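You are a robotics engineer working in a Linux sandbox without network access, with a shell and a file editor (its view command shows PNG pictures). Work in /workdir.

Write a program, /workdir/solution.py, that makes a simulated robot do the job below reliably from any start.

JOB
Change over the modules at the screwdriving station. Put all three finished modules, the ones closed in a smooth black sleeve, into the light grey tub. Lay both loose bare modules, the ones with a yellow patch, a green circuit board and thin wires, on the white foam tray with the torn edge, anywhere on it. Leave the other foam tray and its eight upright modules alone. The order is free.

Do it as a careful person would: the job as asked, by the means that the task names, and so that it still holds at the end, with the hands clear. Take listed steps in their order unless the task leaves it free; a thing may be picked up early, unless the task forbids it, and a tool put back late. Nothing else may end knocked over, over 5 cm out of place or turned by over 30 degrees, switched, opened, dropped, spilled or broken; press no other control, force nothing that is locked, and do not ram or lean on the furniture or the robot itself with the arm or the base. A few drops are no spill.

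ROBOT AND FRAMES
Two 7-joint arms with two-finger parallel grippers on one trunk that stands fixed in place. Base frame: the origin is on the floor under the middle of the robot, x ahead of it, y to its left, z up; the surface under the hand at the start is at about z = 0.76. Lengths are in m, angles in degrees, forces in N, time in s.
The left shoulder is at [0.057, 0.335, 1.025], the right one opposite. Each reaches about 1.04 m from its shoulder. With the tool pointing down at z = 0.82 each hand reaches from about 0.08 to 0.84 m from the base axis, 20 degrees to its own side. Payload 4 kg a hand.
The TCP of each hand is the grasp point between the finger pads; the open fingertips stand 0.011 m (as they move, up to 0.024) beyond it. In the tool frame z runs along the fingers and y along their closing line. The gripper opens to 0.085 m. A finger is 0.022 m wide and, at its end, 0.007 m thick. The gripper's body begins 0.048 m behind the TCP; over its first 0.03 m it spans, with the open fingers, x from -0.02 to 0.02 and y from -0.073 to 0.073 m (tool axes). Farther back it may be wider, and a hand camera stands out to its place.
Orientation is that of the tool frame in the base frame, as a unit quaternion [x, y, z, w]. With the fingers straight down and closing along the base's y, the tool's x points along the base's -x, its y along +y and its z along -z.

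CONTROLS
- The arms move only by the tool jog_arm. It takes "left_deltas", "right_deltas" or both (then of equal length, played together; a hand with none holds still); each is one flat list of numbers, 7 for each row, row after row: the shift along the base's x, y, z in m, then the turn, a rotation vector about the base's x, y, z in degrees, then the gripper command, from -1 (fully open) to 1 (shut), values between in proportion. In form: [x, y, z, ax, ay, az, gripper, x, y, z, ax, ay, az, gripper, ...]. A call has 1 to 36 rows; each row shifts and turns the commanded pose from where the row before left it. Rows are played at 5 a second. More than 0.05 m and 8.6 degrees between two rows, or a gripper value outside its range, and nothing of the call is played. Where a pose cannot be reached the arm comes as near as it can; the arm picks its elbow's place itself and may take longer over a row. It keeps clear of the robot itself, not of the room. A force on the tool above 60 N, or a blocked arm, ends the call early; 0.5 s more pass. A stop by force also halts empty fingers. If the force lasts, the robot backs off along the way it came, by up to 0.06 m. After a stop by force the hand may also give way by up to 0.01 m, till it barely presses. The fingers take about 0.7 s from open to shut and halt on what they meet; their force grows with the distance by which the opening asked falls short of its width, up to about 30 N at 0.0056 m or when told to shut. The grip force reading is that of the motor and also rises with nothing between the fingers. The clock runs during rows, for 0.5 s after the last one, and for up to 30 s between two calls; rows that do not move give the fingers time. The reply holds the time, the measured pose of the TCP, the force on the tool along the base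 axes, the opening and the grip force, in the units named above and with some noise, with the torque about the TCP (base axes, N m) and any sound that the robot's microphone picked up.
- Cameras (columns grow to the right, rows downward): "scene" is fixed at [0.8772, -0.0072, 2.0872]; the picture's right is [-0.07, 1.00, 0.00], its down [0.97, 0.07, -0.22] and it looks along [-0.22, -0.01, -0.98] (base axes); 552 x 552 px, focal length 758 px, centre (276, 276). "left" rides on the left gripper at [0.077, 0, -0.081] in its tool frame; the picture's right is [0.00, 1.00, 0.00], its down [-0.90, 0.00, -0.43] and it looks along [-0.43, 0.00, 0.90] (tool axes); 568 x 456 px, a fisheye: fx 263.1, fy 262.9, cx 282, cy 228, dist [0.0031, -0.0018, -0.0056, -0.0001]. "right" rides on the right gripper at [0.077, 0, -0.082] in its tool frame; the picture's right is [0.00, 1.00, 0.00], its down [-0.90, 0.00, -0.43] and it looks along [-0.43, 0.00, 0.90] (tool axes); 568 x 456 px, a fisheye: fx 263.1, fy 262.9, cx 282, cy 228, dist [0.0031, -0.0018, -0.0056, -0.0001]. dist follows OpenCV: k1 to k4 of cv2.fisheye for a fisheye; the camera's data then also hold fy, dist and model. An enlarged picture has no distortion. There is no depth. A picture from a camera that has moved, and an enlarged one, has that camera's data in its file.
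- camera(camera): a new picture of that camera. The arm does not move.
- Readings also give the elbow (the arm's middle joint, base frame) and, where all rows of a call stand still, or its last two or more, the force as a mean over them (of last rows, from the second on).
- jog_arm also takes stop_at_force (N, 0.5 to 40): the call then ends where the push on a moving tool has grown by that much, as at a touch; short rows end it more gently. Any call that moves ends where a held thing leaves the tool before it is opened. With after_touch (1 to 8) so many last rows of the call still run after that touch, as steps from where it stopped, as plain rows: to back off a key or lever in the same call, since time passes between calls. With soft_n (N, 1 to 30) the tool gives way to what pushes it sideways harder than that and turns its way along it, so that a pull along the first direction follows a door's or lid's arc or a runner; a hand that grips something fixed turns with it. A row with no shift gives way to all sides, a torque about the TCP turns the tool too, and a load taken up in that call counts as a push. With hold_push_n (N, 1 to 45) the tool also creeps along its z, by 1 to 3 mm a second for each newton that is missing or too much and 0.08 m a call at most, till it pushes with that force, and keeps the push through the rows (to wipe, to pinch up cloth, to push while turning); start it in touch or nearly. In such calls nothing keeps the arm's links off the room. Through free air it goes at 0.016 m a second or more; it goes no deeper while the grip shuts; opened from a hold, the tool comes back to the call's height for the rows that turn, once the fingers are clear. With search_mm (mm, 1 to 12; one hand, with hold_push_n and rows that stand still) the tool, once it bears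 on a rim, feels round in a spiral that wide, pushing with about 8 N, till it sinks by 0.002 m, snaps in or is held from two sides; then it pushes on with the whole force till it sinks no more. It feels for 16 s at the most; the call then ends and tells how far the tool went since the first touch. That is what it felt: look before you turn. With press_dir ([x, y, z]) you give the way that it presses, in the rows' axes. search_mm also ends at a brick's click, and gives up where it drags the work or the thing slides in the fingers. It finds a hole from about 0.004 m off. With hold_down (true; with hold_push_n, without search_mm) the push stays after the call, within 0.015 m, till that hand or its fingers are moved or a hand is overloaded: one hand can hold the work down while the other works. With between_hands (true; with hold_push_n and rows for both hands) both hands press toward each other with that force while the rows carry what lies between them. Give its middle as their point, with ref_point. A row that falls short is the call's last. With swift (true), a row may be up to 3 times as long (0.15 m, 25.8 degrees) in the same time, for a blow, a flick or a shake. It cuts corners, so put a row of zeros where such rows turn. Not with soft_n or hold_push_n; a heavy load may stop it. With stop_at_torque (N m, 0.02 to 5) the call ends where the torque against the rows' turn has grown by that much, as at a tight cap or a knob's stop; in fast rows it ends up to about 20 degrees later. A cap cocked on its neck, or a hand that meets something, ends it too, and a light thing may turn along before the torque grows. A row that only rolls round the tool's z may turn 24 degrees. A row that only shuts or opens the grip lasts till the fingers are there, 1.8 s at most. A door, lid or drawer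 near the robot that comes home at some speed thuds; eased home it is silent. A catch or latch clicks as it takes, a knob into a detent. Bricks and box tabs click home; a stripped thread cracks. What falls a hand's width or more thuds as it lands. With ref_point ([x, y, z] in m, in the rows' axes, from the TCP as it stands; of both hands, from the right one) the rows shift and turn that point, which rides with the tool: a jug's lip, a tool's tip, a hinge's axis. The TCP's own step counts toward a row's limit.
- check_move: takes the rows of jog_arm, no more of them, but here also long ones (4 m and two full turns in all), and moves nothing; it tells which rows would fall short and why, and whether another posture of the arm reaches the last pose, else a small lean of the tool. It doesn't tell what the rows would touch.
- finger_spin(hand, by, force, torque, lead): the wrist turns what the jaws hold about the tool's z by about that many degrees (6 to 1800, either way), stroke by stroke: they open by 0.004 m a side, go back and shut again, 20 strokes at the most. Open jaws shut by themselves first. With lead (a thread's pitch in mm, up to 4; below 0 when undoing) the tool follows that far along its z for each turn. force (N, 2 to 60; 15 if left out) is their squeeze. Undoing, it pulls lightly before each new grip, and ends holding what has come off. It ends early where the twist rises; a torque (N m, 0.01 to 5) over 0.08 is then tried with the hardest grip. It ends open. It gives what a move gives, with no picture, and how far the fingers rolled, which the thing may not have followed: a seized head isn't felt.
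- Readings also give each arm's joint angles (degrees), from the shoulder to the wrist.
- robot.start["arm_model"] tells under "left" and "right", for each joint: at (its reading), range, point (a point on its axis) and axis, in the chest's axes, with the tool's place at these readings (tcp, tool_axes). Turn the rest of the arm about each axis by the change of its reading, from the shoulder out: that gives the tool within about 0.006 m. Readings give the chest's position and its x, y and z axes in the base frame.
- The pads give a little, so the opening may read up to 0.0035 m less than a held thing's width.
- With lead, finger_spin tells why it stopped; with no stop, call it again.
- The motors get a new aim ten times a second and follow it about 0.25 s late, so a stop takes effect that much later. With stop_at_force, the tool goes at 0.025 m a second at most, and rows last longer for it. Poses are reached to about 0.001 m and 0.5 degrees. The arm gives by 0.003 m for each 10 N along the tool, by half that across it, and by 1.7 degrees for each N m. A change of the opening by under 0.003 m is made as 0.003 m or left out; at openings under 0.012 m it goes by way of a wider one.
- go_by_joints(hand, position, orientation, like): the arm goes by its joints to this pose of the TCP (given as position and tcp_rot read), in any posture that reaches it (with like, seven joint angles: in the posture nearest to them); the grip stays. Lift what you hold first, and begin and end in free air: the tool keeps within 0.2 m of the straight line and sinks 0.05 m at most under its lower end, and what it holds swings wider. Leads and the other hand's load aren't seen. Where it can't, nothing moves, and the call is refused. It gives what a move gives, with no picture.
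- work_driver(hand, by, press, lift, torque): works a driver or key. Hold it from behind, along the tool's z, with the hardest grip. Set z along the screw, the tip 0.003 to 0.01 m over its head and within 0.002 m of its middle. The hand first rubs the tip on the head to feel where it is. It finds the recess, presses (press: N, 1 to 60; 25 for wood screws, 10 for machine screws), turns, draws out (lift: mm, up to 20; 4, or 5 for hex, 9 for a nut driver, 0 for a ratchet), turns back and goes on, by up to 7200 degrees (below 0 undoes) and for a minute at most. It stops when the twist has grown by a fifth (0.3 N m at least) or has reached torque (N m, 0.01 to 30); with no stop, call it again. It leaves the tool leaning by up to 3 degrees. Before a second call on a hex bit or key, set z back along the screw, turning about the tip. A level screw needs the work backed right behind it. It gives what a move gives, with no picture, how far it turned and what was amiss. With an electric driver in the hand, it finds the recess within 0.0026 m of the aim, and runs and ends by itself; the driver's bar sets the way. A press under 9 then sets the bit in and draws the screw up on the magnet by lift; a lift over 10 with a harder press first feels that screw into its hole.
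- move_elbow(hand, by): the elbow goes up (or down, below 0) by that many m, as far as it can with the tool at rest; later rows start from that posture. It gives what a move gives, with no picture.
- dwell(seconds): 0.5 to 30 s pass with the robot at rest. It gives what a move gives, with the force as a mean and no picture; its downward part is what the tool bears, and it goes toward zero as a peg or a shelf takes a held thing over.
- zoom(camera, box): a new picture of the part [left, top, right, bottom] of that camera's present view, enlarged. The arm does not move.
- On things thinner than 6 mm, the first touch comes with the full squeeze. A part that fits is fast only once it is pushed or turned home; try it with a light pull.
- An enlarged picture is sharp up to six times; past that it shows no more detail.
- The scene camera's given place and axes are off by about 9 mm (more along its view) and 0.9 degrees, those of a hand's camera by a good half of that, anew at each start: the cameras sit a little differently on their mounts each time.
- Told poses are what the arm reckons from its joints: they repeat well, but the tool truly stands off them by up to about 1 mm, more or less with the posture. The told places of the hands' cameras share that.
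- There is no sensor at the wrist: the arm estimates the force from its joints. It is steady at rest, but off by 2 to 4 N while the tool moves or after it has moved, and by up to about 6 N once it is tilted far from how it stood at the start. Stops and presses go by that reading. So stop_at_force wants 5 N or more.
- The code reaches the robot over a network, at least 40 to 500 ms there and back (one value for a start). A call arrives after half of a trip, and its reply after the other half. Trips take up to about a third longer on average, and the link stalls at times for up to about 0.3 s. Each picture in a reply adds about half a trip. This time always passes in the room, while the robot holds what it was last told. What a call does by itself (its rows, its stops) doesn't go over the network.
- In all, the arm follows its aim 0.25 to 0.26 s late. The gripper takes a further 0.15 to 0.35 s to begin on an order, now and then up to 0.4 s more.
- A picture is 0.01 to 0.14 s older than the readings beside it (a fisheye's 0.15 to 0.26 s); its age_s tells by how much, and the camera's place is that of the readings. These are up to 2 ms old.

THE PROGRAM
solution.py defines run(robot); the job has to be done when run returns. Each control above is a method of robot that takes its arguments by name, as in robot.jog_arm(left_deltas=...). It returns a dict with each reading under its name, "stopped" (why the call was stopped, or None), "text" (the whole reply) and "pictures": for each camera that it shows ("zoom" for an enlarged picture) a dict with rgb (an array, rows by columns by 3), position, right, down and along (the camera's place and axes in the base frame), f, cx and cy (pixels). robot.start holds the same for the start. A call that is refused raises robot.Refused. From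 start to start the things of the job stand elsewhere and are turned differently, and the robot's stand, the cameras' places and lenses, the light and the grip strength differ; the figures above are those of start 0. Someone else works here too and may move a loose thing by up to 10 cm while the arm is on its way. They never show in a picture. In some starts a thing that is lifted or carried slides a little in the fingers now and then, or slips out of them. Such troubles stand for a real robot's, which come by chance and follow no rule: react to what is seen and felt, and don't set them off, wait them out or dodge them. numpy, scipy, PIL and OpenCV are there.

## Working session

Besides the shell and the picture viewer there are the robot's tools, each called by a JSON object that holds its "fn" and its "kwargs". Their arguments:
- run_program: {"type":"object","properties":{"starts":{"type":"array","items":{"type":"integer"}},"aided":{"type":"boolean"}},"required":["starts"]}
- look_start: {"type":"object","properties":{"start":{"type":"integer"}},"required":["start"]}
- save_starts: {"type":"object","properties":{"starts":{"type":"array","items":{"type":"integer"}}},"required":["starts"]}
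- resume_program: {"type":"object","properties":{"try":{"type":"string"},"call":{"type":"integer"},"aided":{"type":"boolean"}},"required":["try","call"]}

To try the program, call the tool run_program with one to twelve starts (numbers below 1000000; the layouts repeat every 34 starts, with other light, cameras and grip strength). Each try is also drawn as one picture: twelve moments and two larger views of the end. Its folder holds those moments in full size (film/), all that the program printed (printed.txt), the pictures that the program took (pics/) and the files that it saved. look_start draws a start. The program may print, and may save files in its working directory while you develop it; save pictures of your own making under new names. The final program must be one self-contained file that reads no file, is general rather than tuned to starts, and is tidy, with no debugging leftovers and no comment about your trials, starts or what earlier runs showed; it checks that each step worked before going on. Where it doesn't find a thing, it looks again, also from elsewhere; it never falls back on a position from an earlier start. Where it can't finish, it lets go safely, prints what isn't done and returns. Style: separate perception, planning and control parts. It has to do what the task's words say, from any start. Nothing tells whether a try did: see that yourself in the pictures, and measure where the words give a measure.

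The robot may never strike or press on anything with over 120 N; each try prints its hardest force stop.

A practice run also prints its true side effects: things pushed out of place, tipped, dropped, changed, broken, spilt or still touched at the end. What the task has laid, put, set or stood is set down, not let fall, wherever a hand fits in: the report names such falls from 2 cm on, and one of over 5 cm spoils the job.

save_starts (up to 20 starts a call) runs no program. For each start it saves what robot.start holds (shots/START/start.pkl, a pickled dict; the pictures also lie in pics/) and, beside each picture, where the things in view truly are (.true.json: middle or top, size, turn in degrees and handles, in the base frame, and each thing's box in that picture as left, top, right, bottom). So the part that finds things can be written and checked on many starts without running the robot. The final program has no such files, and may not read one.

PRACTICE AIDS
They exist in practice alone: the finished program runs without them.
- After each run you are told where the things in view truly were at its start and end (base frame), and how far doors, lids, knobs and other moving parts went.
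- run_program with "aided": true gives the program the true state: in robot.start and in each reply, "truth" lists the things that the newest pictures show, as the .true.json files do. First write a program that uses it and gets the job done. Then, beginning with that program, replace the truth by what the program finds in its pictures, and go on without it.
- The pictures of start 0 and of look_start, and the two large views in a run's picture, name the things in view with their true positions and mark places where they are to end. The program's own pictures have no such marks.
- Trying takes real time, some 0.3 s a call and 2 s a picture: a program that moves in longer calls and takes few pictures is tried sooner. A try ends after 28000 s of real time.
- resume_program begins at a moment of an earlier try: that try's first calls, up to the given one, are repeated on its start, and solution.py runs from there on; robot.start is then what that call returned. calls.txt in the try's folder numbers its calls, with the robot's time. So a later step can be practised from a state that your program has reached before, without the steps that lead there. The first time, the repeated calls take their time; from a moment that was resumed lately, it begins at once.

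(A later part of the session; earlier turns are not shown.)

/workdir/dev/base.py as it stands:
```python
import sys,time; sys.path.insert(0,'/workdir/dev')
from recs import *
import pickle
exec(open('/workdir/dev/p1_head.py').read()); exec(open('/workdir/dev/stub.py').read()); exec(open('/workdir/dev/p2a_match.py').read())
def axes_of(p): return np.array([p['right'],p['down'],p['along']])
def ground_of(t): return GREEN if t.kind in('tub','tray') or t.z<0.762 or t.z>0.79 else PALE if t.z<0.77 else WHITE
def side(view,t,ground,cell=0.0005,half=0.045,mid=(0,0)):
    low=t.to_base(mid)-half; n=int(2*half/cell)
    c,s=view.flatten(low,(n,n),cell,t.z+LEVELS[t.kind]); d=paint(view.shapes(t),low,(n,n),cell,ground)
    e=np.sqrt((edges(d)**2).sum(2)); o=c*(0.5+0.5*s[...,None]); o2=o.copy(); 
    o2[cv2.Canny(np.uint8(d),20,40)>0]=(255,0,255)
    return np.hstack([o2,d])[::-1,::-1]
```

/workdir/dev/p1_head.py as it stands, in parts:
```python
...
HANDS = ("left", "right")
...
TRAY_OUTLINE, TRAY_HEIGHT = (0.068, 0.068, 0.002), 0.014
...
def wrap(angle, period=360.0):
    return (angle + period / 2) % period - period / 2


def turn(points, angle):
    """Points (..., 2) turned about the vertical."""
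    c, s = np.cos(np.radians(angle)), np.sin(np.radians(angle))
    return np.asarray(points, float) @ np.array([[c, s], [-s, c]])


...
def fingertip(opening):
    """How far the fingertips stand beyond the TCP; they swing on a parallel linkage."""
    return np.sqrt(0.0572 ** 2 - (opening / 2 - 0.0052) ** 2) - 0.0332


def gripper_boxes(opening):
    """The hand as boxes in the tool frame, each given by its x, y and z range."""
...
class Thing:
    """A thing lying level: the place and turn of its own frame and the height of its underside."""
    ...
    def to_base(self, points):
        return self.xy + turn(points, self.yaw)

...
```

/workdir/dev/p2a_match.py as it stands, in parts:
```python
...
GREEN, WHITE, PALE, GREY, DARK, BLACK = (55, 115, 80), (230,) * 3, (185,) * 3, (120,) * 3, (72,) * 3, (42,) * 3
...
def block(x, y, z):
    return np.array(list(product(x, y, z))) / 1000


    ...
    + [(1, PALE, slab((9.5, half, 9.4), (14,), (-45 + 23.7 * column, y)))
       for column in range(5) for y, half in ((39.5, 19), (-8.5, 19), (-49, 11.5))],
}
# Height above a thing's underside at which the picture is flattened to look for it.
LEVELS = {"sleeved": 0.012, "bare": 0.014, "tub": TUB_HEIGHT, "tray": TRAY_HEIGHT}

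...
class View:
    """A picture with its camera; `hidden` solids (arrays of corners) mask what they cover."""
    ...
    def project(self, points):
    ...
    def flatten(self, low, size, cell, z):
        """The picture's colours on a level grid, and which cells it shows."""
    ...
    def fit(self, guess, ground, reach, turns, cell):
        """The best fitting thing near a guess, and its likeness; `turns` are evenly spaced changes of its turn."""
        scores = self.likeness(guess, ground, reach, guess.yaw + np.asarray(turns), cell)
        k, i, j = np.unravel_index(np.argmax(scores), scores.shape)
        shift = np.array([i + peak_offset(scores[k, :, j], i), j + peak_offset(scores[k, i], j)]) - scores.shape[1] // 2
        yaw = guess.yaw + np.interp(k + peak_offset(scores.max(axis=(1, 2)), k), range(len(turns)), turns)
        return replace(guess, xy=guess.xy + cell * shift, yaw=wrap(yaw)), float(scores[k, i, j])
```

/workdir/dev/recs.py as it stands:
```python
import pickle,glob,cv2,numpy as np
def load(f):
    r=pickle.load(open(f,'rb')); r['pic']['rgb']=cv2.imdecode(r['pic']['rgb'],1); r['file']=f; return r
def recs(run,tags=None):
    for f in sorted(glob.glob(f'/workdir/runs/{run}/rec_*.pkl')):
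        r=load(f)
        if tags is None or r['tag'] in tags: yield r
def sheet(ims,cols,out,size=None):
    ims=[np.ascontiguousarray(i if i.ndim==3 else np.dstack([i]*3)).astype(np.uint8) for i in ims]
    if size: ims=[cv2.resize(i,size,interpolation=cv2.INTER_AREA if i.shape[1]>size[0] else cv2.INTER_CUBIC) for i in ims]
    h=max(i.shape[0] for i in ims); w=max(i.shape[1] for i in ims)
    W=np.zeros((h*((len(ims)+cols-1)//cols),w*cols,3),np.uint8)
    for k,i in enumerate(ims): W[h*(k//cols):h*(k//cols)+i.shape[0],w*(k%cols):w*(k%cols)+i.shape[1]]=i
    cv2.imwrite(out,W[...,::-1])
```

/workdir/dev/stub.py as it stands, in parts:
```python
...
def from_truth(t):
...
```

View /workdir/pics/a.png

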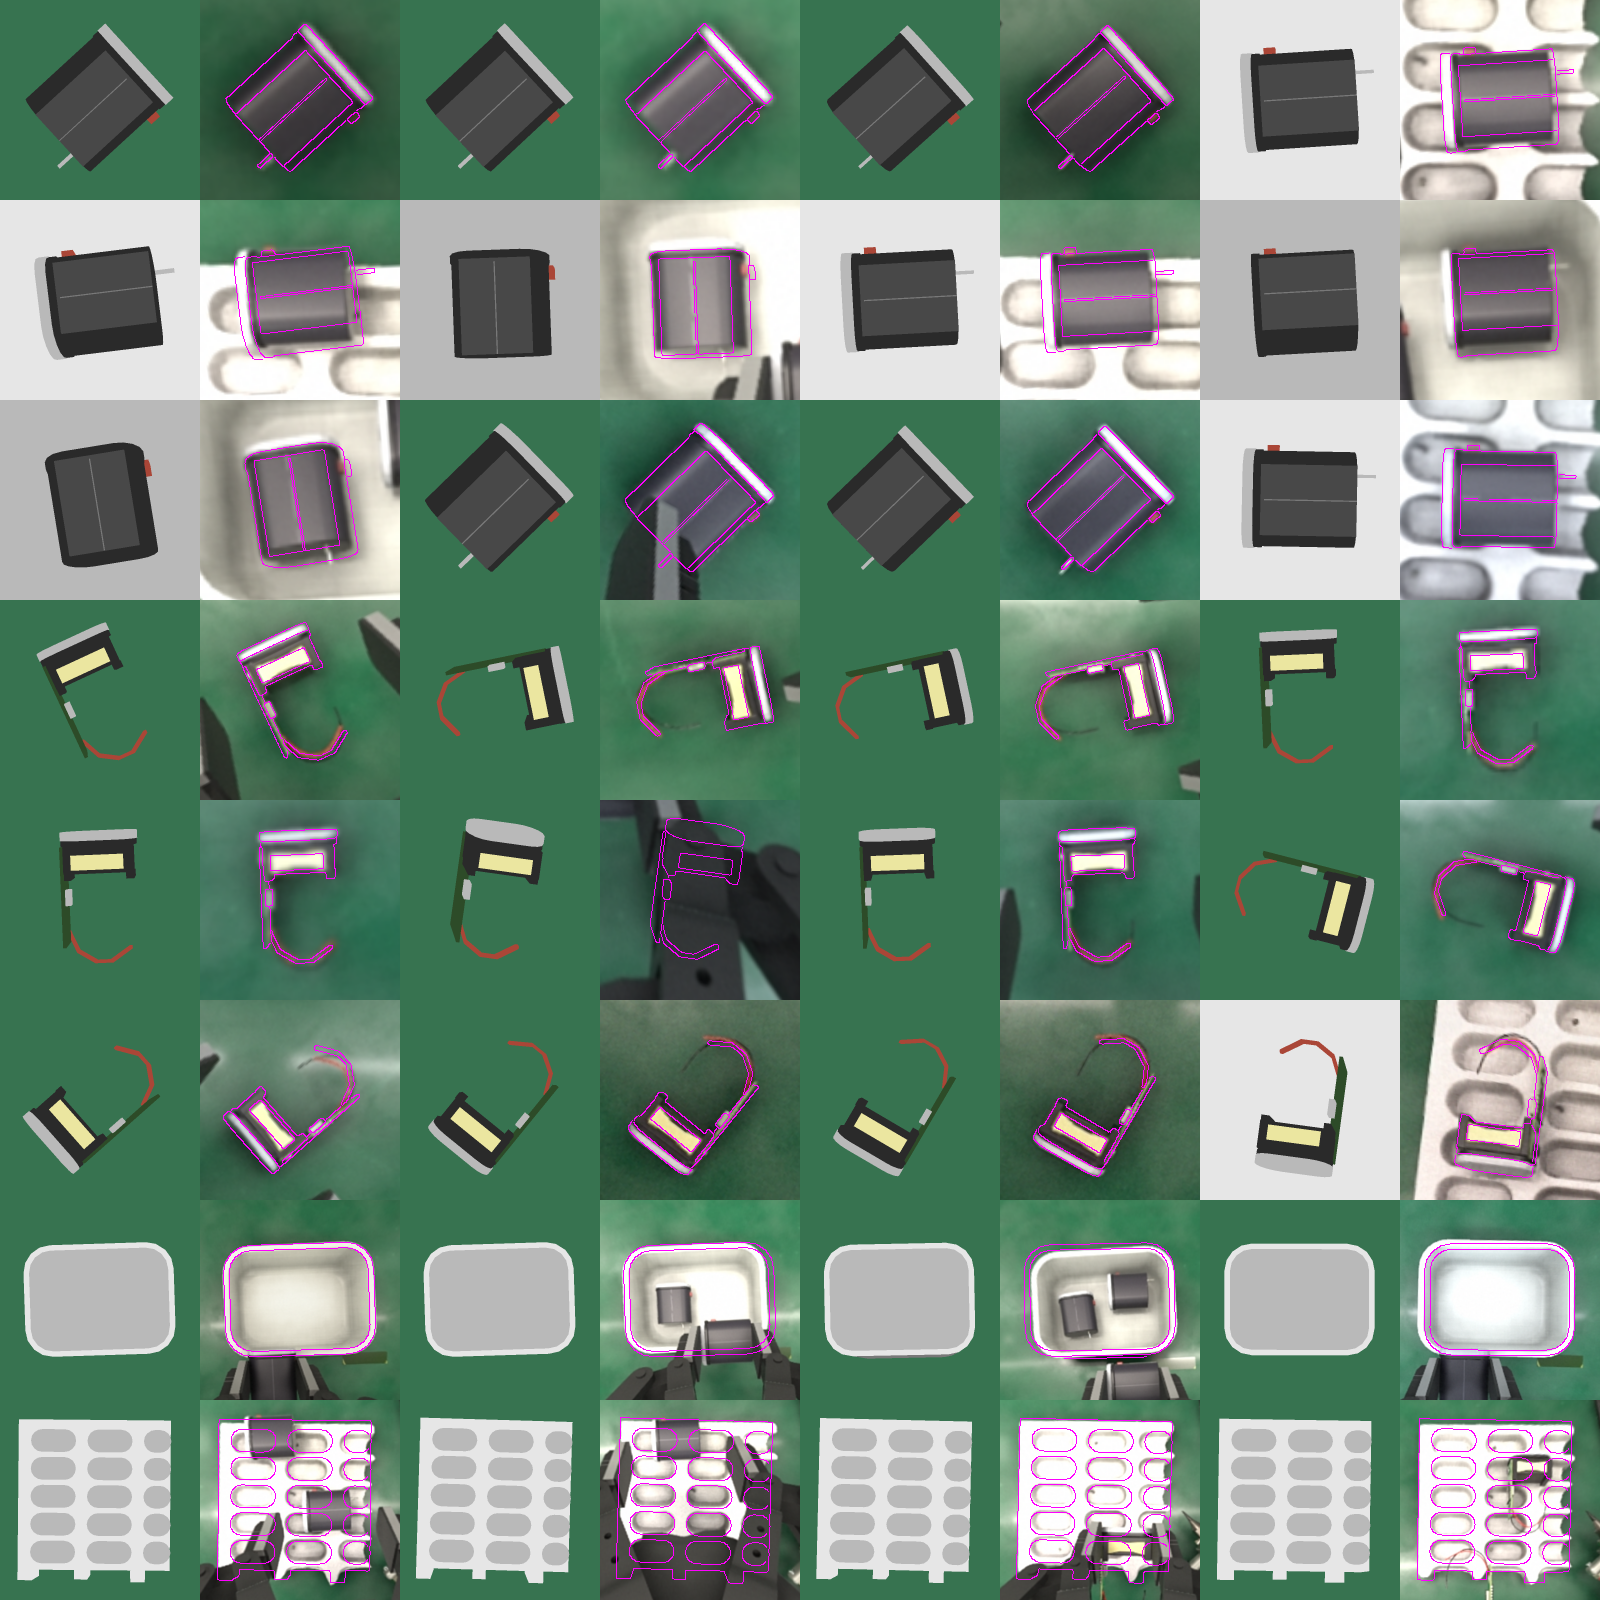

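```bash
cd /workdir/dev; cat >> base.py <<'E'
_st={}
def start_of(s):
    if s not in _st: _st[s]=pickle.load(open(f'/workdir/shots/{s}/start.pkl','rb'))
    return _st[s]
def tool_of(s,hand,p):
    st=start_of(s); q=st['pictures'][hand]; R0=Rotation.from_quat(st[hand+'_tcp_rot']).as_matrix()
    A=axes_of(q)@R0; t=R0.T@(q['position']-st[hand+'_position'])
    R=Rotation.from_matrix(axes_of(p).T@A); return p['position']-R.apply(t),R
def corrected(p,m):
    A=axes_of(p); return p['position']+m[:3]@A,Rotation.from_rotvec(m[3:]).as_matrix()@A
def looks(s):
    k=0
    for r in recs(f'006_start{s}',['look']):
        r['opening']=0.085 if k<2 else 0.06 if r['held'] is None else 0.037; k+=1
        r['tool']=tool_of(s,r['hand'],r['pic']); yield r
def hand_solids(r,grow=0.002):
    xyz,R=r['tool']; out=[]
    for b in gripper_boxes(r['opening']):
        if b[2][0]<-0.3: continue
        out.append(xyz+R.apply(np.array(list(product(*[(min(a)-grow,max(a)+grow) for a in b])))))
    return out
E
cat > truemount.py <<'E'
from base import *
from scipy.optimize import least_squares
out={}
for s in (0,1,2,3,10,11):
    L=list(looks(s))[:16]
    for hand in HANDS:
        m=np.zeros(6); R=[r for r in L if r['hand']==hand]
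        for it in range(3):
            obs=[]
            for r in R:
                p=r['pic']; v=View(p,*corrected(p,m),hand_solids(r,0.006 if it==0 else 0.002))
                for t in from_truth(r['truth']):
                    h=p['position'][2]-t.z
                    if np.linalg.norm(t.xy-p['position'][:2])<0.85*h and t.z<0.79 and t.raw.get('tilt',0)<3 and t.kind!='tray':
                        g=ground_of(t); f,sc=v.fit(t,g,0.025 if it==0 else 0.006,[-10,0,10] if it==0 else [0],0.0015); f,sc=v.fit(f,g,0.003,np.arange(-4,5,2),0.0007)
                        if sc>0.5:
                            z=t.z+LEVELS[t.kind]; arm=0.05 if t.kind=='tub' else 0
                            for o in ([(0,0)] if not arm else [(0,0)]):
                                d=np.array([*f.to_base(o),z])-v.position; d=v.axes@d
                                obs.append((p,d,np.array([*t.to_base(o),z]),t.kind,wrap(f.yaw-t.yaw)))
            def res(m):
                e=[]
                for p,d,P,*_ in obs:
                    c,A=corrected(p,m); w=d@A; e+=list((c+w*(P[2]-c[2])/w[2]-P)[:2]/0.0006)
                return np.r_[e,m[:3]/0.005,m[3:]/0.007]
            m=least_squares(res,m,loss='soft_l1',x_scale=0.001).x
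        e=res(m)[:-6].reshape(-1,2)*0.6
        print(s,hand,len(obs),np.round(m[:3]*1000,1),np.round(np.degrees(m[3:]),2),'rms',np.round(np.sqrt((e**2).mean()),2),{k:(round(np.mean([o[4] for o in obs if o[3]==k]),1)) for k in {o[3] for o in obs}})
        out[s,hand]=m
pickle.dump(out,open('mounts.pkl','wb'))
E
time python truemount.py
```

```text
0 left 6 [-1.4  7.7 -0.3] [0.03 0.05 0.14] rms 0.27 {'sleeved': np.float64(0.3), 'tub': np.float64(-0.7)}
0 right 14 [-0.5  1.5 -8.8] [-0.07  0.3   0.1 ] rms 0.56 {'sleeved': np.float64(0.6), 'bare': np.float64(-1.1), 'tub': np.float64(0.4)}
1 left 3 [ 0.5  5.9 -7.7] [-0.33  0.34 -0.45] rms 0.47 {'sleeved': np.float64(0.7), 'bare': np.float64(-0.0)}
1 right 22 [-8.   1.7  2.6] [-0.34  0.2  -0.  ] rms 0.4 {'sleeved': np.float64(0.3), 'bare': np.float64(-0.8), 'tub': np.float64(0.2)}
2 left 7 [2.5 0.5 4.2] [-0.04 -0.11  0.05] rms 0.83 {'sleeved': np.float64(-0.1), 'bare': np.float64(-1.2), 'tub': np.float64(-0.1)}
2 right 17 [-1.8 -8.6 -1.5] [ 0.22 -0.24  0.23] rms 0.51 {'sleeved': np.float64(0.2), 'bare': np.float64(-0.9), 'tub': np.float64(0.2)}
3 left 7 [ 0.5  2.4 -0.4] [-0.35 -0.29  0.49] rms 0.4 {'sleeved': np.float64(-0.1), 'bare': np.float64(-0.8), 'tub': np.float64(-0.3)}
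3 right 16 [-2.4 -0.1  2.4] [-0.08 -0.38  0.32] rms 1.25 {'sleeved': np.float64(0.0), 'bare': np.float64(-1.2), 'tub': np.float64(0.0)}
10 left 3 [ 1.2 -0.  -0.1] [ 0.32 -0.91 -0.05] rms 0.4 {'sleeved': np.float64(0.2), 'bare': np.float64(1.1)}
10 right 15 [-0.4 -7.   1. ] [-0.52  0.42 -0.09] rms 0.43 {'sleeved': np.float64(0.1), 'bare': np.float64(-1.6), 'tub': np.float64(0.2)}
11 left 8 [-4.5 -0.1 -9.6] [0.12 0.05 0.54] rms 0.21 {'sleeved': np.float64(0.3), 'bare': np.float64(-2.2), 'tub': np.float64(-0.0)}
11 right 21 [ 1.5 -0.9  4.6] [-0.28 -0.92 -0.13] rms 0.51 {'sleeved': np.float64(-0.3), 'bare': np.float64(-1.2), 'tub': np.float64(0.5)}
real	0m45.741s
user	0m44.892s
sys	0m1.027s
```

```bash
cd /workdir/dev; cat > fing.py <<'E'
from base import *
M=pickle.load(open('mounts.pkl','rb'))
P=np.array([[0,0,1],[0,-1,0],[1,0,0.]])  # rows: new axes in tool coords
ims=[]
for s in (0,1,2,3,10,11):
    for r in list(looks(s))[:2]:
        p=r['pic']; c,A=corrected(p,M[s,r['hand']]); xyz,R=r['tool']; T=R.as_matrix()@P.T
        v=View(p,(c-xyz)@T,A@T); cell=0.00015
        row=[]
        for y0 in (0.036,-0.060):
            low=np.array([-0.04,y0]); col,_=v.flatten(low,(400,160),cell,0.011); col=np.clip(col*1.4,0,255)
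            for g in range(-40,20,10): col[int((g/1000-low[0])/cell),::6]=(255,0,0)
            tip=fingertip(0.085); col[int((tip-low[0])/cell),::3]=(255,255,0); col[int((tip-.0375-low[0])/cell),::3]=(255,255,0)
            for y in (0.0425,0.05): col[::5,int((np.sign(y0)*y-y0)/cell)]=(255,255,0)
            row.append(col)
        ims.append(np.hstack(row)[::-1,::-1])
sheet(ims,4,'../pics/a.png')
E
python fing.py
```

```text
(no output)
```

View /workdir/pics/a.png

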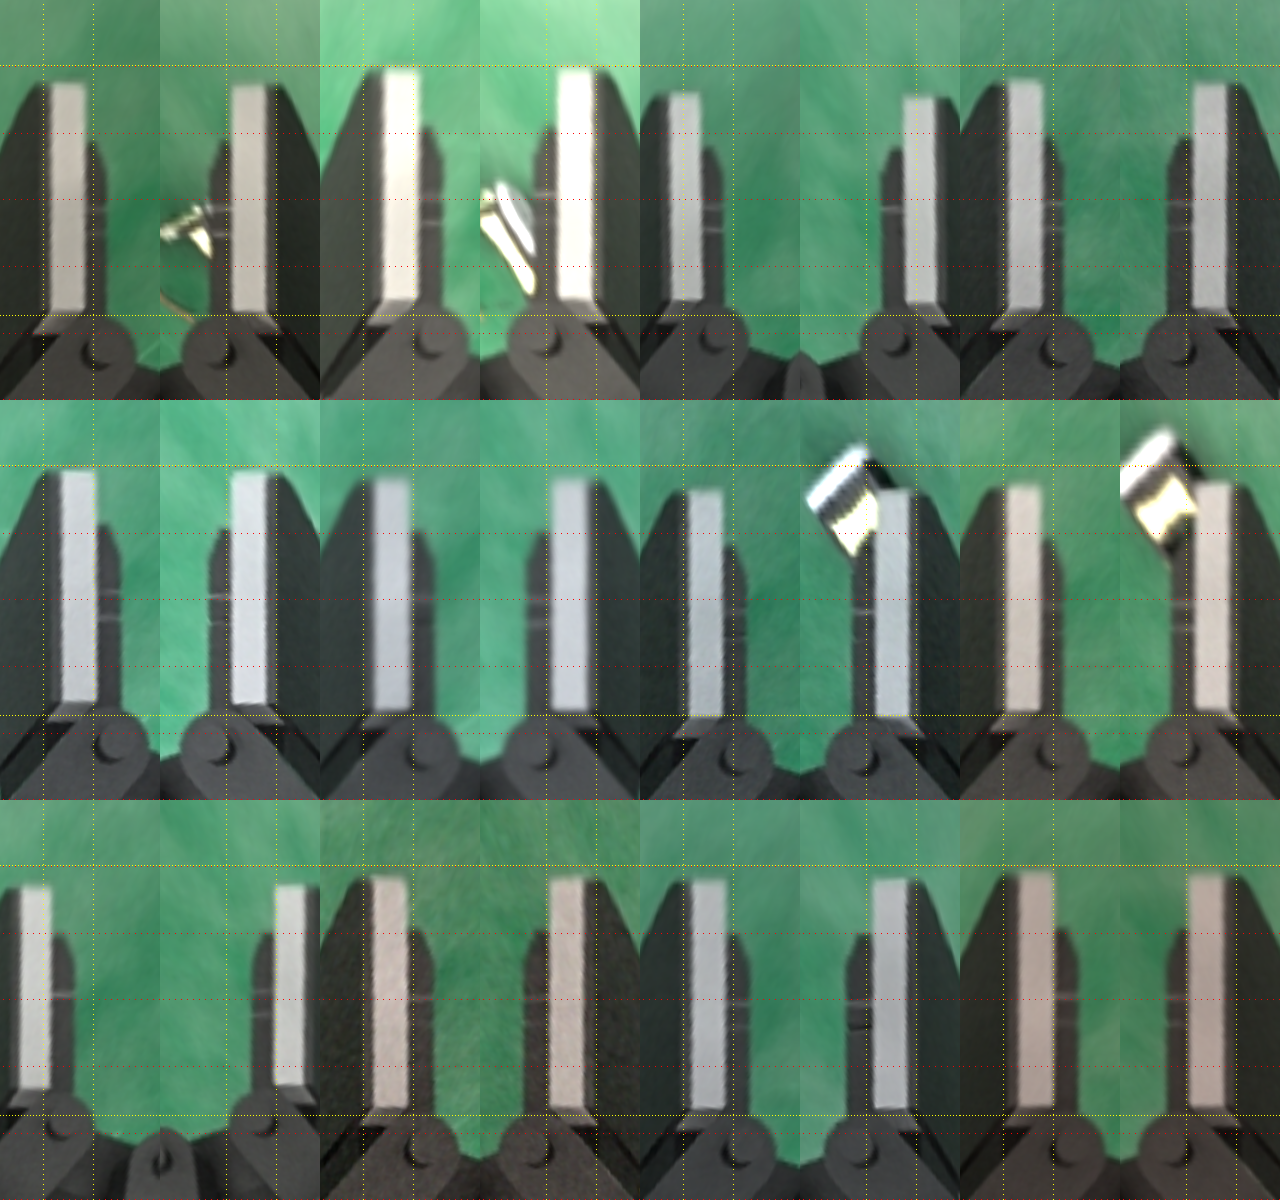

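```bash
cd /workdir/dev; python - <<'E'
s=open('p2a_match.py').read()
s=s.replace('''for y, half in ((39.5, 19), (-8.5, 19), (-49, 11.5))],
}''','''for y, half in ((39.5, 19), (-8.5, 19), (-49, 11.5))],
    "strip": [(0, PALE, block((-17.3, 17.3), (-2.6, 2.6), (0,)))],
}''').replace('"tray": TRAY_HEIGHT}','"tray": TRAY_HEIGHT, "strip": 0.0}')
open('p2a_match.py','w').write(s)
E
cat > fing2.py <<'E'
from base import *
M=pickle.load(open('mounts.pkl','rb'))
P=np.array([[0,0,1],[0,-1,0],[1,0,0.]])
for s in (0,1,2,3,10,11):
    C=list(recs(f'006_start{s}',['calib']))+list(looks(s))[:2]
    for r in sorted(C,key=lambda r:r['hand']):
        p=r['pic']; c,A=corrected(p,M[s,r['hand']]); xyz,R=tool_of(s,r['hand'],p); T=R.as_matrix()@P.T
        v=View(p,(c-xyz)@T,A@T); o=[]
        for sg in (1,-1):
            f,sc=v.fit(Thing('strip',np.array([-.009,sg*.046]),0,.011),DARK,0.015,[0],0.001)
            f,sc=v.fit(f,DARK,0.002,np.arange(-2,2.1,.5),0.0004); o+=[*f.xy*1000,f.yaw,sc]
        print(s,r['hand'],r['tag'],np.round(o,2))
E
python fing2.py
```

```text
0 left calib [ -9.68  46.51  -0.09   0.86  -9.76 -46.19  -0.56   0.97]
0 left look [-9.940e+00  4.645e+01 -7.000e-02  9.000e-01 -9.840e+00 -4.624e+01
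  2.000e-02  9.000e-01]
0 right calib [ -7.89  45.59   0.06   0.97  -8.3  -48.23  -0.06   0.85]
0 right look [-7.930e+00  4.554e+01 -1.600e-01  9.100e-01 -8.100e+00 -4.820e+01
  4.000e-02  9.100e-01]
1 left calib [-19.6   41.45   2.     0.66  -7.92 -43.     0.1    0.85]
1 left look [-11.46  41.66   1.42   0.8  -11.08 -42.77  -0.26   0.8 ]
1 right calib [-9.040e+00  4.638e+01  2.000e-02  9.100e-01 -9.560e+00 -4.586e+01
  9.000e-02  8.800e-01]
1 right look [-1.007e+01  4.633e+01  1.000e-02  8.700e-01 -9.460e+00 -4.587e+01
  6.000e-02  9.000e-01]
2 left calib [-8.700e+00  4.649e+01 -4.000e-02  8.200e-01 -8.610e+00 -4.798e+01
 -2.500e-01  9.100e-01]
2 left look [ -8.41  46.48  -0.06   0.91  -8.16 -47.94   0.09   0.91]
2 right calib [ -9.89  46.47   0.85   0.95 -11.32 -46.84  -1.05   0.82]
2 right look [ -9.38  46.45   0.87   0.9   -9.38 -46.89   0.12   0.9 ]
3 left calib [-10.57  45.97  -0.11   0.82 -11.2  -45.92  -0.78   0.94]
3 left look [-11.21  46.     1.08   0.83 -10.62 -45.85   0.53   0.9 ]
3 right calib [-9.650e+00  4.603e+01 -1.000e-02  9.100e-01 -9.650e+00 -4.556e+01
  1.300e-01  8.300e-01]
3 right look [ -9.76  45.92  -0.77   0.9   -9.69 -45.57   0.07   0.89]
10 left calib [ -8.12  40.4    1.12   0.7   -6.16 -41.38  -0.93   0.78]
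10 left look [-8.020e+00  4.024e+01  2.000e-02  7.500e-01 -8.750e+00 -4.122e+01
 -1.120e+00  7.700e-01]
10 right calib [-9.150e+00  4.682e+01  5.000e-02  8.800e-01 -9.220e+00 -4.662e+01
  3.000e-02  8.200e-01]
10 right look [ -8.99  46.85  -0.29   0.9   -8.98 -46.56   0.47   0.9 ]
11 left calib [-11.81  46.4    1.29   0.77  -8.88 -46.42  -0.9    0.9 ]
11 left look [ -9.14  46.36   0.87   0.88  -9.19 -46.28   0.37   0.89]
11 right calib [ -8.84  46.96   0.08   0.93  -9.3  -47.54  -0.06   0.82]
11 right look [-8.860e+00  4.685e+01 -7.000e-02  9.200e-01 -8.750e+00 -4.753e+01
  4.000e-02  9.100e-01]
```

```bash
cd /workdir/dev; cat > cal.py <<'E'
from base import *
from scipy.optimize import minimize
from scipy.ndimage import map_coordinates, gaussian_filter
np.set_printoptions(suppress=True,linewidth=200,precision=2)
M=pickle.load(open('mounts.pkl','rb'))
def stations(G):
    y0,y1,z0,z1=G; pts=[];nrm=[]
    for sg in (1,-1):
        for t in np.linspace(0.1,0.9,12):
            for y,n in ((y0,-1),(y1,1)): pts.append((0.011,sg*y,z0+t*(z1-z0))); nrm.append((0,sg*n,0))
        for t in np.linspace(0.3,0.7,4):
            for z,n in ((z0,-1.6),(z1,1.6)): pts.append((0.011,sg*(y0+t*(y1-y0)),z)); nrm.append((0,0,n))
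    return np.array(pts),np.array(nrm,float)
G0=np.array([0.0436,0.0488,-0.0266,0.008])
def setup(p,tool):
    xyz,R=tool; T=R.as_matrix(); A=axes_of(p)@T; v=View(p,(p['position']-xyz)@T,A)
    L=gaussian_filter(np.sqrt(v.rgb.mean(2)),0.6)
    def contrast(m,pts,nrm,d):
        P=np.stack([pts-d*nrm,pts+d*nrm]); 
        q=(P-v.position-m[:3]@A)@(Rotation.from_rotvec(m[3:]).as_matrix()@A).T@A+v.position
        uv=v.project(q)-.5; b=map_coordinates(L,[uv[...,1],uv[...,0]],order=1); return b[0]-b[1]
    return contrast
def calibrate(p,tool,G=G0,dof=6,w=0.002):
    c=setup(p,tool); pts,nrm=stations(G); g=np.arange(-16,17,2)/1000
    best=max((np.r_[t,0,0,0] for t in product(g,g,g)),key=lambda m:np.tanh(c(m,pts,nrm,0.0015)/2).mean())
    S=np.array([.005]*3+[.006]*3); x=best/S
    for d in (0.001,0.0004):
        f=lambda x:-np.mean(c(np.r_[x,[0]*(6-len(x))]*S,pts,nrm,d))
        k=abs(f(x[:dof])); r=minimize(lambda x:f(x)/k+w*(x**2).sum(),x[:dof],method='BFGS',options=dict(eps=0.01)); x=np.r_[r.x,[0]*(6-dof)]
    return x*S,np.tanh(c(x*S,pts,nrm,0.0015)/2).mean()
if __name__=='__main__':
  for s in (0,1,2,3,10,11):
    C=list(recs(f'006_start{s}',['calib']))+list(looks(s))[:2]
    for hand in HANDS:
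        m=M[s,hand]; print(s,hand,'true ',m[:3]*1000,np.degrees(m[3:]))
        for r in C:
            if r['hand']!=hand: continue
            t0=time.time(); m,q=calibrate(r['pic'],tool_of(s,hand,r['pic'])); print('     ',r['tag'],m[:3]*1000,np.degrees(m[3:]),round(q,2),round(time.time()-t0,1))
E
python cal.py
```

```text
0 left true  [-1.45  7.74 -0.29] [0.03 0.05 0.14]
      calib [-1.23  7.7   0.61] [ 0.01 -0.01  0.01] 0.97 1.0
      look [-1.54  7.63  0.65] [ 0.03 -0.11  0.08] 0.96 1.1
0 right true  [-0.45  1.51 -8.85] [-0.07  0.3   0.1 ]
      calib [-2.51  2.36 -8.46] [ 0.03 -0.07  0.09] 0.93 1.0
      look [-2.53  2.37 -8.51] [ 0.05 -0.08  0.15] 0.98 1.0
1 left true  [ 0.55  5.86 -7.68] [-0.33  0.34 -0.45]
      calib [ -1.64   3.04 -15.79] [ 0.06 -0.26 -0.09] 0.87 1.1
      look [ -1.78   3.   -15.92] [ 0.05 -0.45 -0.35] 0.96 1.0
1 right true  [-7.98  1.66  2.64] [-0.34  0.2  -0.  ]
      calib [-8.26  1.16  2.62] [ 0.02 -0.06  0.05] 0.92 1.1
      look [-8.18  1.04  2.98] [ 0.01 -0.03  0.01] 0.96 1.1
2 left true  [2.53 0.46 4.21] [-0.04 -0.11  0.05]
      calib [2.   1.19 5.96] [ 0.01 -0.01  0.01] 0.87 1.1
      look [2.01 1.57 5.12] [ 0.01 -0.02  0.  ] 0.96 1.0
2 right true  [-1.82 -8.64 -1.5 ] [ 0.22 -0.24  0.23]
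      calib [-1.63 -7.95 -0.54] [ 0.   -0.11  0.06] 0.83 1.0
      look [-1.38 -7.88 -0.66] [ 0.01 -0.02  0.01] 0.96 1.0
3 left true  [ 0.46  2.36 -0.36] [-0.35 -0.29  0.49]
      calib [1.51 0.93 1.08] [ 0.01 -0.01  0.02] 0.93 1.1
      look [0.5  1.03 0.62] [ 0.09 -0.35  0.43] 0.92 0.9
3 right true  [-2.4  -0.07  2.42] [-0.08 -0.38  0.32]
      calib [-1.33 -0.53  1.89] [ 0.02 -0.06  0.06] 0.9 0.7
      look [-1.56 -0.55  1.84] [-0.01 -0.14  0.15] 0.95 0.8
10 left true  [ 1.23 -0.01 -0.05] [ 0.32 -0.91 -0.05]
      calib [  2.55  -2.53 -13.09] [ 0.   -0.03  0.  ] 0.89 0.9
      look [  2.53  -2.55 -13.17] [ 0.   -0.05  0.  ] 0.97 1.1
10 right true  [-0.42 -7.03  1.01] [-0.52  0.42 -0.09]
      calib [-1.14 -7.55  2.69] [ 0.01  0.01 -0.01] 0.89 1.1
      look [-1.32 -7.3   2.09] [ 0.07 -0.05  0.06] 0.96 1.1
11 left true  [-4.53 -0.08 -9.56] [0.12 0.05 0.54]
      calib [-4.08 -0.07 -8.56] [-0.01 -0.01  0.01] 0.78 1.0
      look [-4.73 -0.02 -9.2 ] [ 0.22 -0.1   0.47] 0.95 1.0
11 right true  [ 1.49 -0.86  4.58] [-0.28 -0.92 -0.13]
      calib [ 1.54 -0.54  5.96] [ 0.22 -0.53  0.11] 0.82 1.0
      look [ 1.93 -0.59  6.15] [ 0.18 -0.55 -0.24] 0.95 1.0
```

```bash
cd /workdir/dev; cat > cal2.py <<'E'
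from cal import *
from scipy.optimize import least_squares
def measure(p,tool,m,G):
    """edge points as rays in camera frame"""
    xyz,R=tool; T=R.as_matrix(); A=axes_of(p)@T; c0=(p['position']-xyz)@T
    pts,nrm=stations(G); v=View(p,c0+m[:3]@A,Rotation.from_rotvec(m[3:]).as_matrix()@A)
    L=gaussian_filter(v.rgb.mean(2),0.5); off=np.linspace(-.0009,.0009,19)
    uv=v.project(pts[:,None]+off[:,None]*nrm[:,None])-.5
    d=-np.diff(map_coordinates(L,[uv[...,1],uv[...,0]],order=3),axis=1); w=np.maximum(d-0.5*d.max(1,keepdims=True),1e-9)
    e=(w*(off[1:]+off[:-1])/2).sum(1)/w.sum(1)
    return (pts+e[:,None]*nrm-v.position)@v.axes.T,c0,A
def resid(m,rays,c0,A,G):
    pts,nrm=stations(G); c=c0+m[:3]@A; w=rays@(Rotation.from_rotvec(m[3:]).as_matrix()@A)
    return (((c+w*(0.011-c[0])/w[:,:1])-pts)*nrm).sum(1)/(nrm**2).sum(1)
def refine(p,tool,m,G,sig=0.0001,rot=0.006):
    for it in range(3):
        rays,c0,A=measure(p,tool,m,G)
        m=least_squares(lambda m:np.r_[resid(m,rays,c0,A,G)/sig,m[:3]/.008,m[3:]/rot],m,loss='soft_l1',x_scale=.001).x
    return m,resid(m,rays,c0,A,G)
def observe(s,hand,m):
    obs=[]
    for r in list(looks(s))[:20]:
        if r['hand']!=hand: continue
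        p=r['pic']; v=View(p,*corrected(p,m),hand_solids(r,0.002))
        for t in from_truth(r['truth']):
            h=p['position'][2]-t.z
            if np.linalg.norm(t.xy-p['position'][:2])<1.1*h and t.z<0.79 and t.raw.get('tilt',0)<3:
                g=ground_of(t); f,sc=v.fit(t,g,0.006,[0],0.0015); f,sc=v.fit(f,g,0.003,np.arange(-4,5,2),0.0007)
                if sc>0.45:
                    z=t.z+LEVELS[t.kind]; d=v.axes@(np.array([*f.xy,z])-v.position)
                    obs.append(dict(pos=p['position'],A=axes_of(p),d=d,P=np.array([*t.xy,z]),kind=t.kind,dyaw=wrap(f.yaw-t.yaw),yaw=t.yaw,sc=sc,h=h,held=r['held'] is not None))
    return obs
def errs(obs,m):
    e=[]
    for o in obs:
        c=o['pos']+m[:3]@o['A']; w=o['d']@(Rotation.from_rotvec(m[3:]).as_matrix()@o['A']); e.append((c+w*(o['P'][2]-c[2])/w[2]-o['P'])[:2])
    return np.array(e)
if __name__=='__main__':
    D={}
    for s in (0,1,2,3,10,11):
        C=list(recs(f'006_start{s}',['calib']))+list(looks(s))[:2]
        for hand in HANDS:
            R=[r for r in C if r['hand']==hand]; m0,_=calibrate(R[1]['pic'],tool_of(s,hand,R[1]['pic']),dof=3)
            D[s,hand]=dict(m0=m0,obs=observe(s,hand,m0),pics=[(r['pic'],tool_of(s,hand,r['pic'])) for r in R])
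    pickle.dump(D,open('cal.pkl','wb'))
E
time python cal2.py; cat > cal3.py <<'E'
from cal2 import *
D=pickle.load(open('cal.pkl','rb'))
for k in PARTS:
    E=[turn(e,-o['yaw']) for d in D.values() for o,e in zip(d['obs'],errs(d['obs'],d['m0'])) if o['kind']==k]
    if E: print(k,len(E),np.median(E,0)*1000,np.std(E,0)*1000,np.median([o['dyaw'] for d in D.values() for o in d['obs'] if o['kind']==k]).round(2),np.percentile([o['sc'] for d in D.values() for o in d['obs'] if o['kind']==k],[5,50,95]))
rms=lambda e:round(float(np.sqrt((e**2).sum(1).mean())*1000),2)
for key,d in D.items():
    obs=[o for o in d['obs'] if o['kind']!='tray']
    mt=least_squares(lambda m:np.r_[errs(obs,m).ravel()/.0006,m[:3]/.008,m[3:]/.007],d['m0'],loss='soft_l1',x_scale=.001).x
    print(key,len(obs),'true',mt[:3]*1000,np.degrees(mt[3:]),rms(errs(obs,mt)),'| 3dof',rms(errs(obs,d['m0'])))
    for p,tool in d['pics']:
        m,r=refine(p,tool,d['m0'],G0); print('      6dof',m[:3]*1000,np.degrees(m[3:]),rms(errs(obs,m)),'edge',round(r.std()*1000,3))
E
python cal3.py
```

```text
sleeved 89 [ 0.09 -0.5 ] [1.44 1.67] 0.06 [0.48 0.7  0.86]
bare 63 [-0.39 -0.47] [1.25 1.59] -1.29 [0.53 0.61 0.69]
tub 35 [-0.06 -0.73] [1.33 1.46] 0.04 [0.52 0.63 0.74]
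tray 31 [-1.35 -1.54] [1.36 1.73] 0.23 [0.49 0.55 0.65]
(0, 'left') 6 true [-1.47  7.73 -0.26] [0.03 0.05 0.14] 0.39 | 3dof 0.78
      6dof [-0.85  8.56  0.3 ] [-0.51  0.17 -0.02] 2.0 edge 0.091
      6dof [-0.97  8.56  0.33] [-0.52  0.16  0.01] 2.0 edge 0.082
(0, 'right') 19 true [-0.19  2.06 -8.85] [-0.2   0.45 -0.11] 2.52 | 3dof 2.91
      6dof [-1.32  3.91 -8.79] [-0.84  0.54  0.19] 2.99 edge 0.109
      6dof [-1.23  3.66 -8.89] [-0.66  0.53  0.06] 2.72 edge 0.08
(1, 'left') 7 true [ -1.16   3.51 -17.75] [-0.3  -0.33 -0.29] 0.82 | 3dof 3.13
      6dof [ -2.1    4.36 -16.02] [-0.72 -0.53 -0.17] 1.49 edge 0.159
      6dof [ -1.25   5.08 -16.08] [-1.17 -0.3  -0.55] 2.65 edge 0.094
(1, 'right') 41 true [-8.22  1.59  2.78] [-0.33  0.14  0.  ] 0.52 | 3dof 1.34
      6dof [-6.66  3.14  2.18] [-1.34  0.66 -0.21] 3.1 edge 0.105
      6dof [-6.58  2.46  2.28] [-0.91  0.66 -0.31] 2.39 edge 0.074
(2, 'left') 9 true [2.32 0.24 4.03] [-0.03 -0.17  0.05] 1.1 | 3dof 2.45
      6dof [1.6  2.59 5.26] [-0.81 -0.3  -0.07] 2.16 edge 0.188
      6dof [1.53 2.49 4.86] [-0.6  -0.3   0.01] 1.64 edge 0.073
(2, 'right') 19 true [-1.8  -8.66 -1.29] [ 0.23 -0.25  0.2 ] 0.86 | 3dof 1.17
      6dof [-2.01 -7.36 -0.74] [-0.35 -0.2   0.27] 1.59 edge 0.222
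      6dof [-1.85 -7.45 -0.82] [-0.26 -0.19  0.18] 1.34 edge 0.058
(3, 'left') 7 true [ 0.53  2.02 -0.67] [-0.29 -0.28  0.51] 0.65 | 3dof 2.2
      6dof [0.73 2.39 0.78] [-0.98 -0.26  0.34] 3.05 edge 0.153
      6dof [0.34 2.22 0.34] [-0.68 -0.38  0.52] 1.81 edge 0.077
(3, 'right') 22 true [-2.27 -0.55  2.17] [ 0.06 -0.35  0.36] 1.6 | 3dof 1.82
      6dof [-2.18  0.44  1.84] [-0.65 -0.29  0.5 ] 2.88 edge 0.148
      6dof [-1.77  0.29  1.77] [-0.52 -0.13  0.37] 2.47 edge 0.104
(10, 'left') 8 true [  2.73  -2.95 -13.96] [ 0.38 -0.37  0.03] 0.64 | 3dof 2.31
      6dof [  2.16  -1.28 -13.36] [-0.75 -0.32 -0.19] 4.04 edge 0.14
      6dof [  2.03  -1.8  -13.43] [-0.39 -0.31 -0.03] 2.86 edge 0.071
(10, 'right') 15 true [-0.62 -7.49  0.7 ] [-0.41  0.36 -0.03] 0.66 | 3dof 2.47
      6dof [-0.55 -4.55  1.27] [-1.73  0.3  -0.02] 3.26 edge 0.116
      6dof [-0.28 -5.25  1.39] [-1.23  0.41 -0.1 ] 1.74 edge 0.075
(11, 'left') 10 true [ -4.92  -0.59 -10.04] [ 0.22 -0.03  0.5 ] 0.39 | 3dof 1.83
      6dof [-1.15 -0.86 -8.85] [ 0.54  1.13 -0.72] 4.47 edge 0.294
      6dof [-4.54  0.88 -9.49] [-0.32  0.05  0.59] 1.33 edge 0.083
(11, 'right') 24 true [ 1.66 -1.33  4.74] [-0.17 -0.88 -0.18] 0.82 | 3dof 3.44
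      6dof [-0.64 -0.27  5.75] [ 0.05 -1.38  0.81] 3.63 edge 0.23
      6dof [1.77 0.35 5.88] [-0.43 -0.7  -0.33] 1.31 edge 0.063
real	0m45.966s
user	0m44.852s
sys	0m1.379s
```

```bash
cd /workdir/dev; cat > cal4.py <<'E'
from cal2 import *
import cal2
D=pickle.load(open('cal.pkl','rb'))
bias={'sleeved':(0,0),'bare':(0,0),'tub':(0,0),'tray':(0,0)}
rms=lambda e:round(float(np.median(np.linalg.norm(e,axis=1))*1000),2)
meas={}
for key,d in D.items():
    p,tool=d['pics'][1]; m,_=refine(p,tool,d['m0'],G0); meas[key]=(measure(p,tool,m,G0),m)
def solve(key,G,sig=0.0001):
    (rays,c0,A),m=meas[key]
    return least_squares(lambda m:np.r_[resid(m,rays,c0,A,G)/sig,m[:3]/.008,m[3:]/.006],m,loss='soft_l1',x_scale=.001).x
kinds=list(bias)
def total(x,ret=False):
    G=G0+np.array([x[0],x[0],x[1],x[2]])/1000; B=x[3:].reshape(4,2)/1000; E=[]
    for key,d in D.items():
        m=solve(key,G); e=errs(d['obs'],m)-np.array([turn(B[kinds.index(o['kind'])],o['yaw']) for o in d['obs']]); E.append(e)
        if ret: print(key,m[:3]*1000,np.degrees(m[3:]),rms(e),np.percentile(np.linalg.norm(e,axis=1),90).round(4)*1000)
    return np.vstack(E).ravel()/0.0006
r=least_squares(total,np.zeros(11),loss='cauchy',diff_step=None,x_scale=1,jac=lambda x:np.stack([(total(x+0.05*e)-total(x-0.05*e))/0.1 for e in np.eye(11)],1),max_nfev=8)
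print(r.x); total(r.x,True)
E
time python cal4.py
```

```text
[-0.07  0.   -0.54  0.03 -0.32  0.11  0.37 -0.01 -0.4  -0.71 -1.66]
(0, 'left') [-0.95  8.14  0.4 ] [-0.17  0.17  0.01] 0.84 1.1
(0, 'right') [-1.22  3.09 -8.77] [-0.27  0.53  0.06] 1.63 2.6
(1, 'left') [ -1.18   4.45 -15.96] [-0.75 -0.27 -0.55] 1.33 2.1
(1, 'right') [-6.56  1.93  2.4 ] [-0.49  0.66 -0.31] 0.87 2.8
(2, 'left') [1.46 2.05 4.97] [-0.21 -0.33  0.02] 1.03 2.1
(2, 'right') [-1.91 -8.02 -0.59] [ 0.19 -0.21  0.19] 0.75 1.4
(3, 'left') [0.19 1.68 0.49] [-0.25 -0.45  0.55] 0.73 1.2
(3, 'right') [-1.92 -0.19  1.91] [-0.13 -0.2   0.4 ] 0.8 1.6
(10, 'left') [  2.08  -2.47 -13.22] [ 0.06 -0.28 -0.03] 1.32 2.1
(10, 'right') [-0.28 -5.94  1.65] [-0.71  0.41 -0.1 ] 0.67 1.7
(11, 'left') [-4.71  0.22 -9.29] [ 0.14 -0.02  0.61] 0.6 1.4
(11, 'right') [ 1.85 -0.02  5.98] [-0.09 -0.66 -0.35] 1.6 2.7
real	0m32.679s
user	0m32.641s
sys	0m0.224s
```

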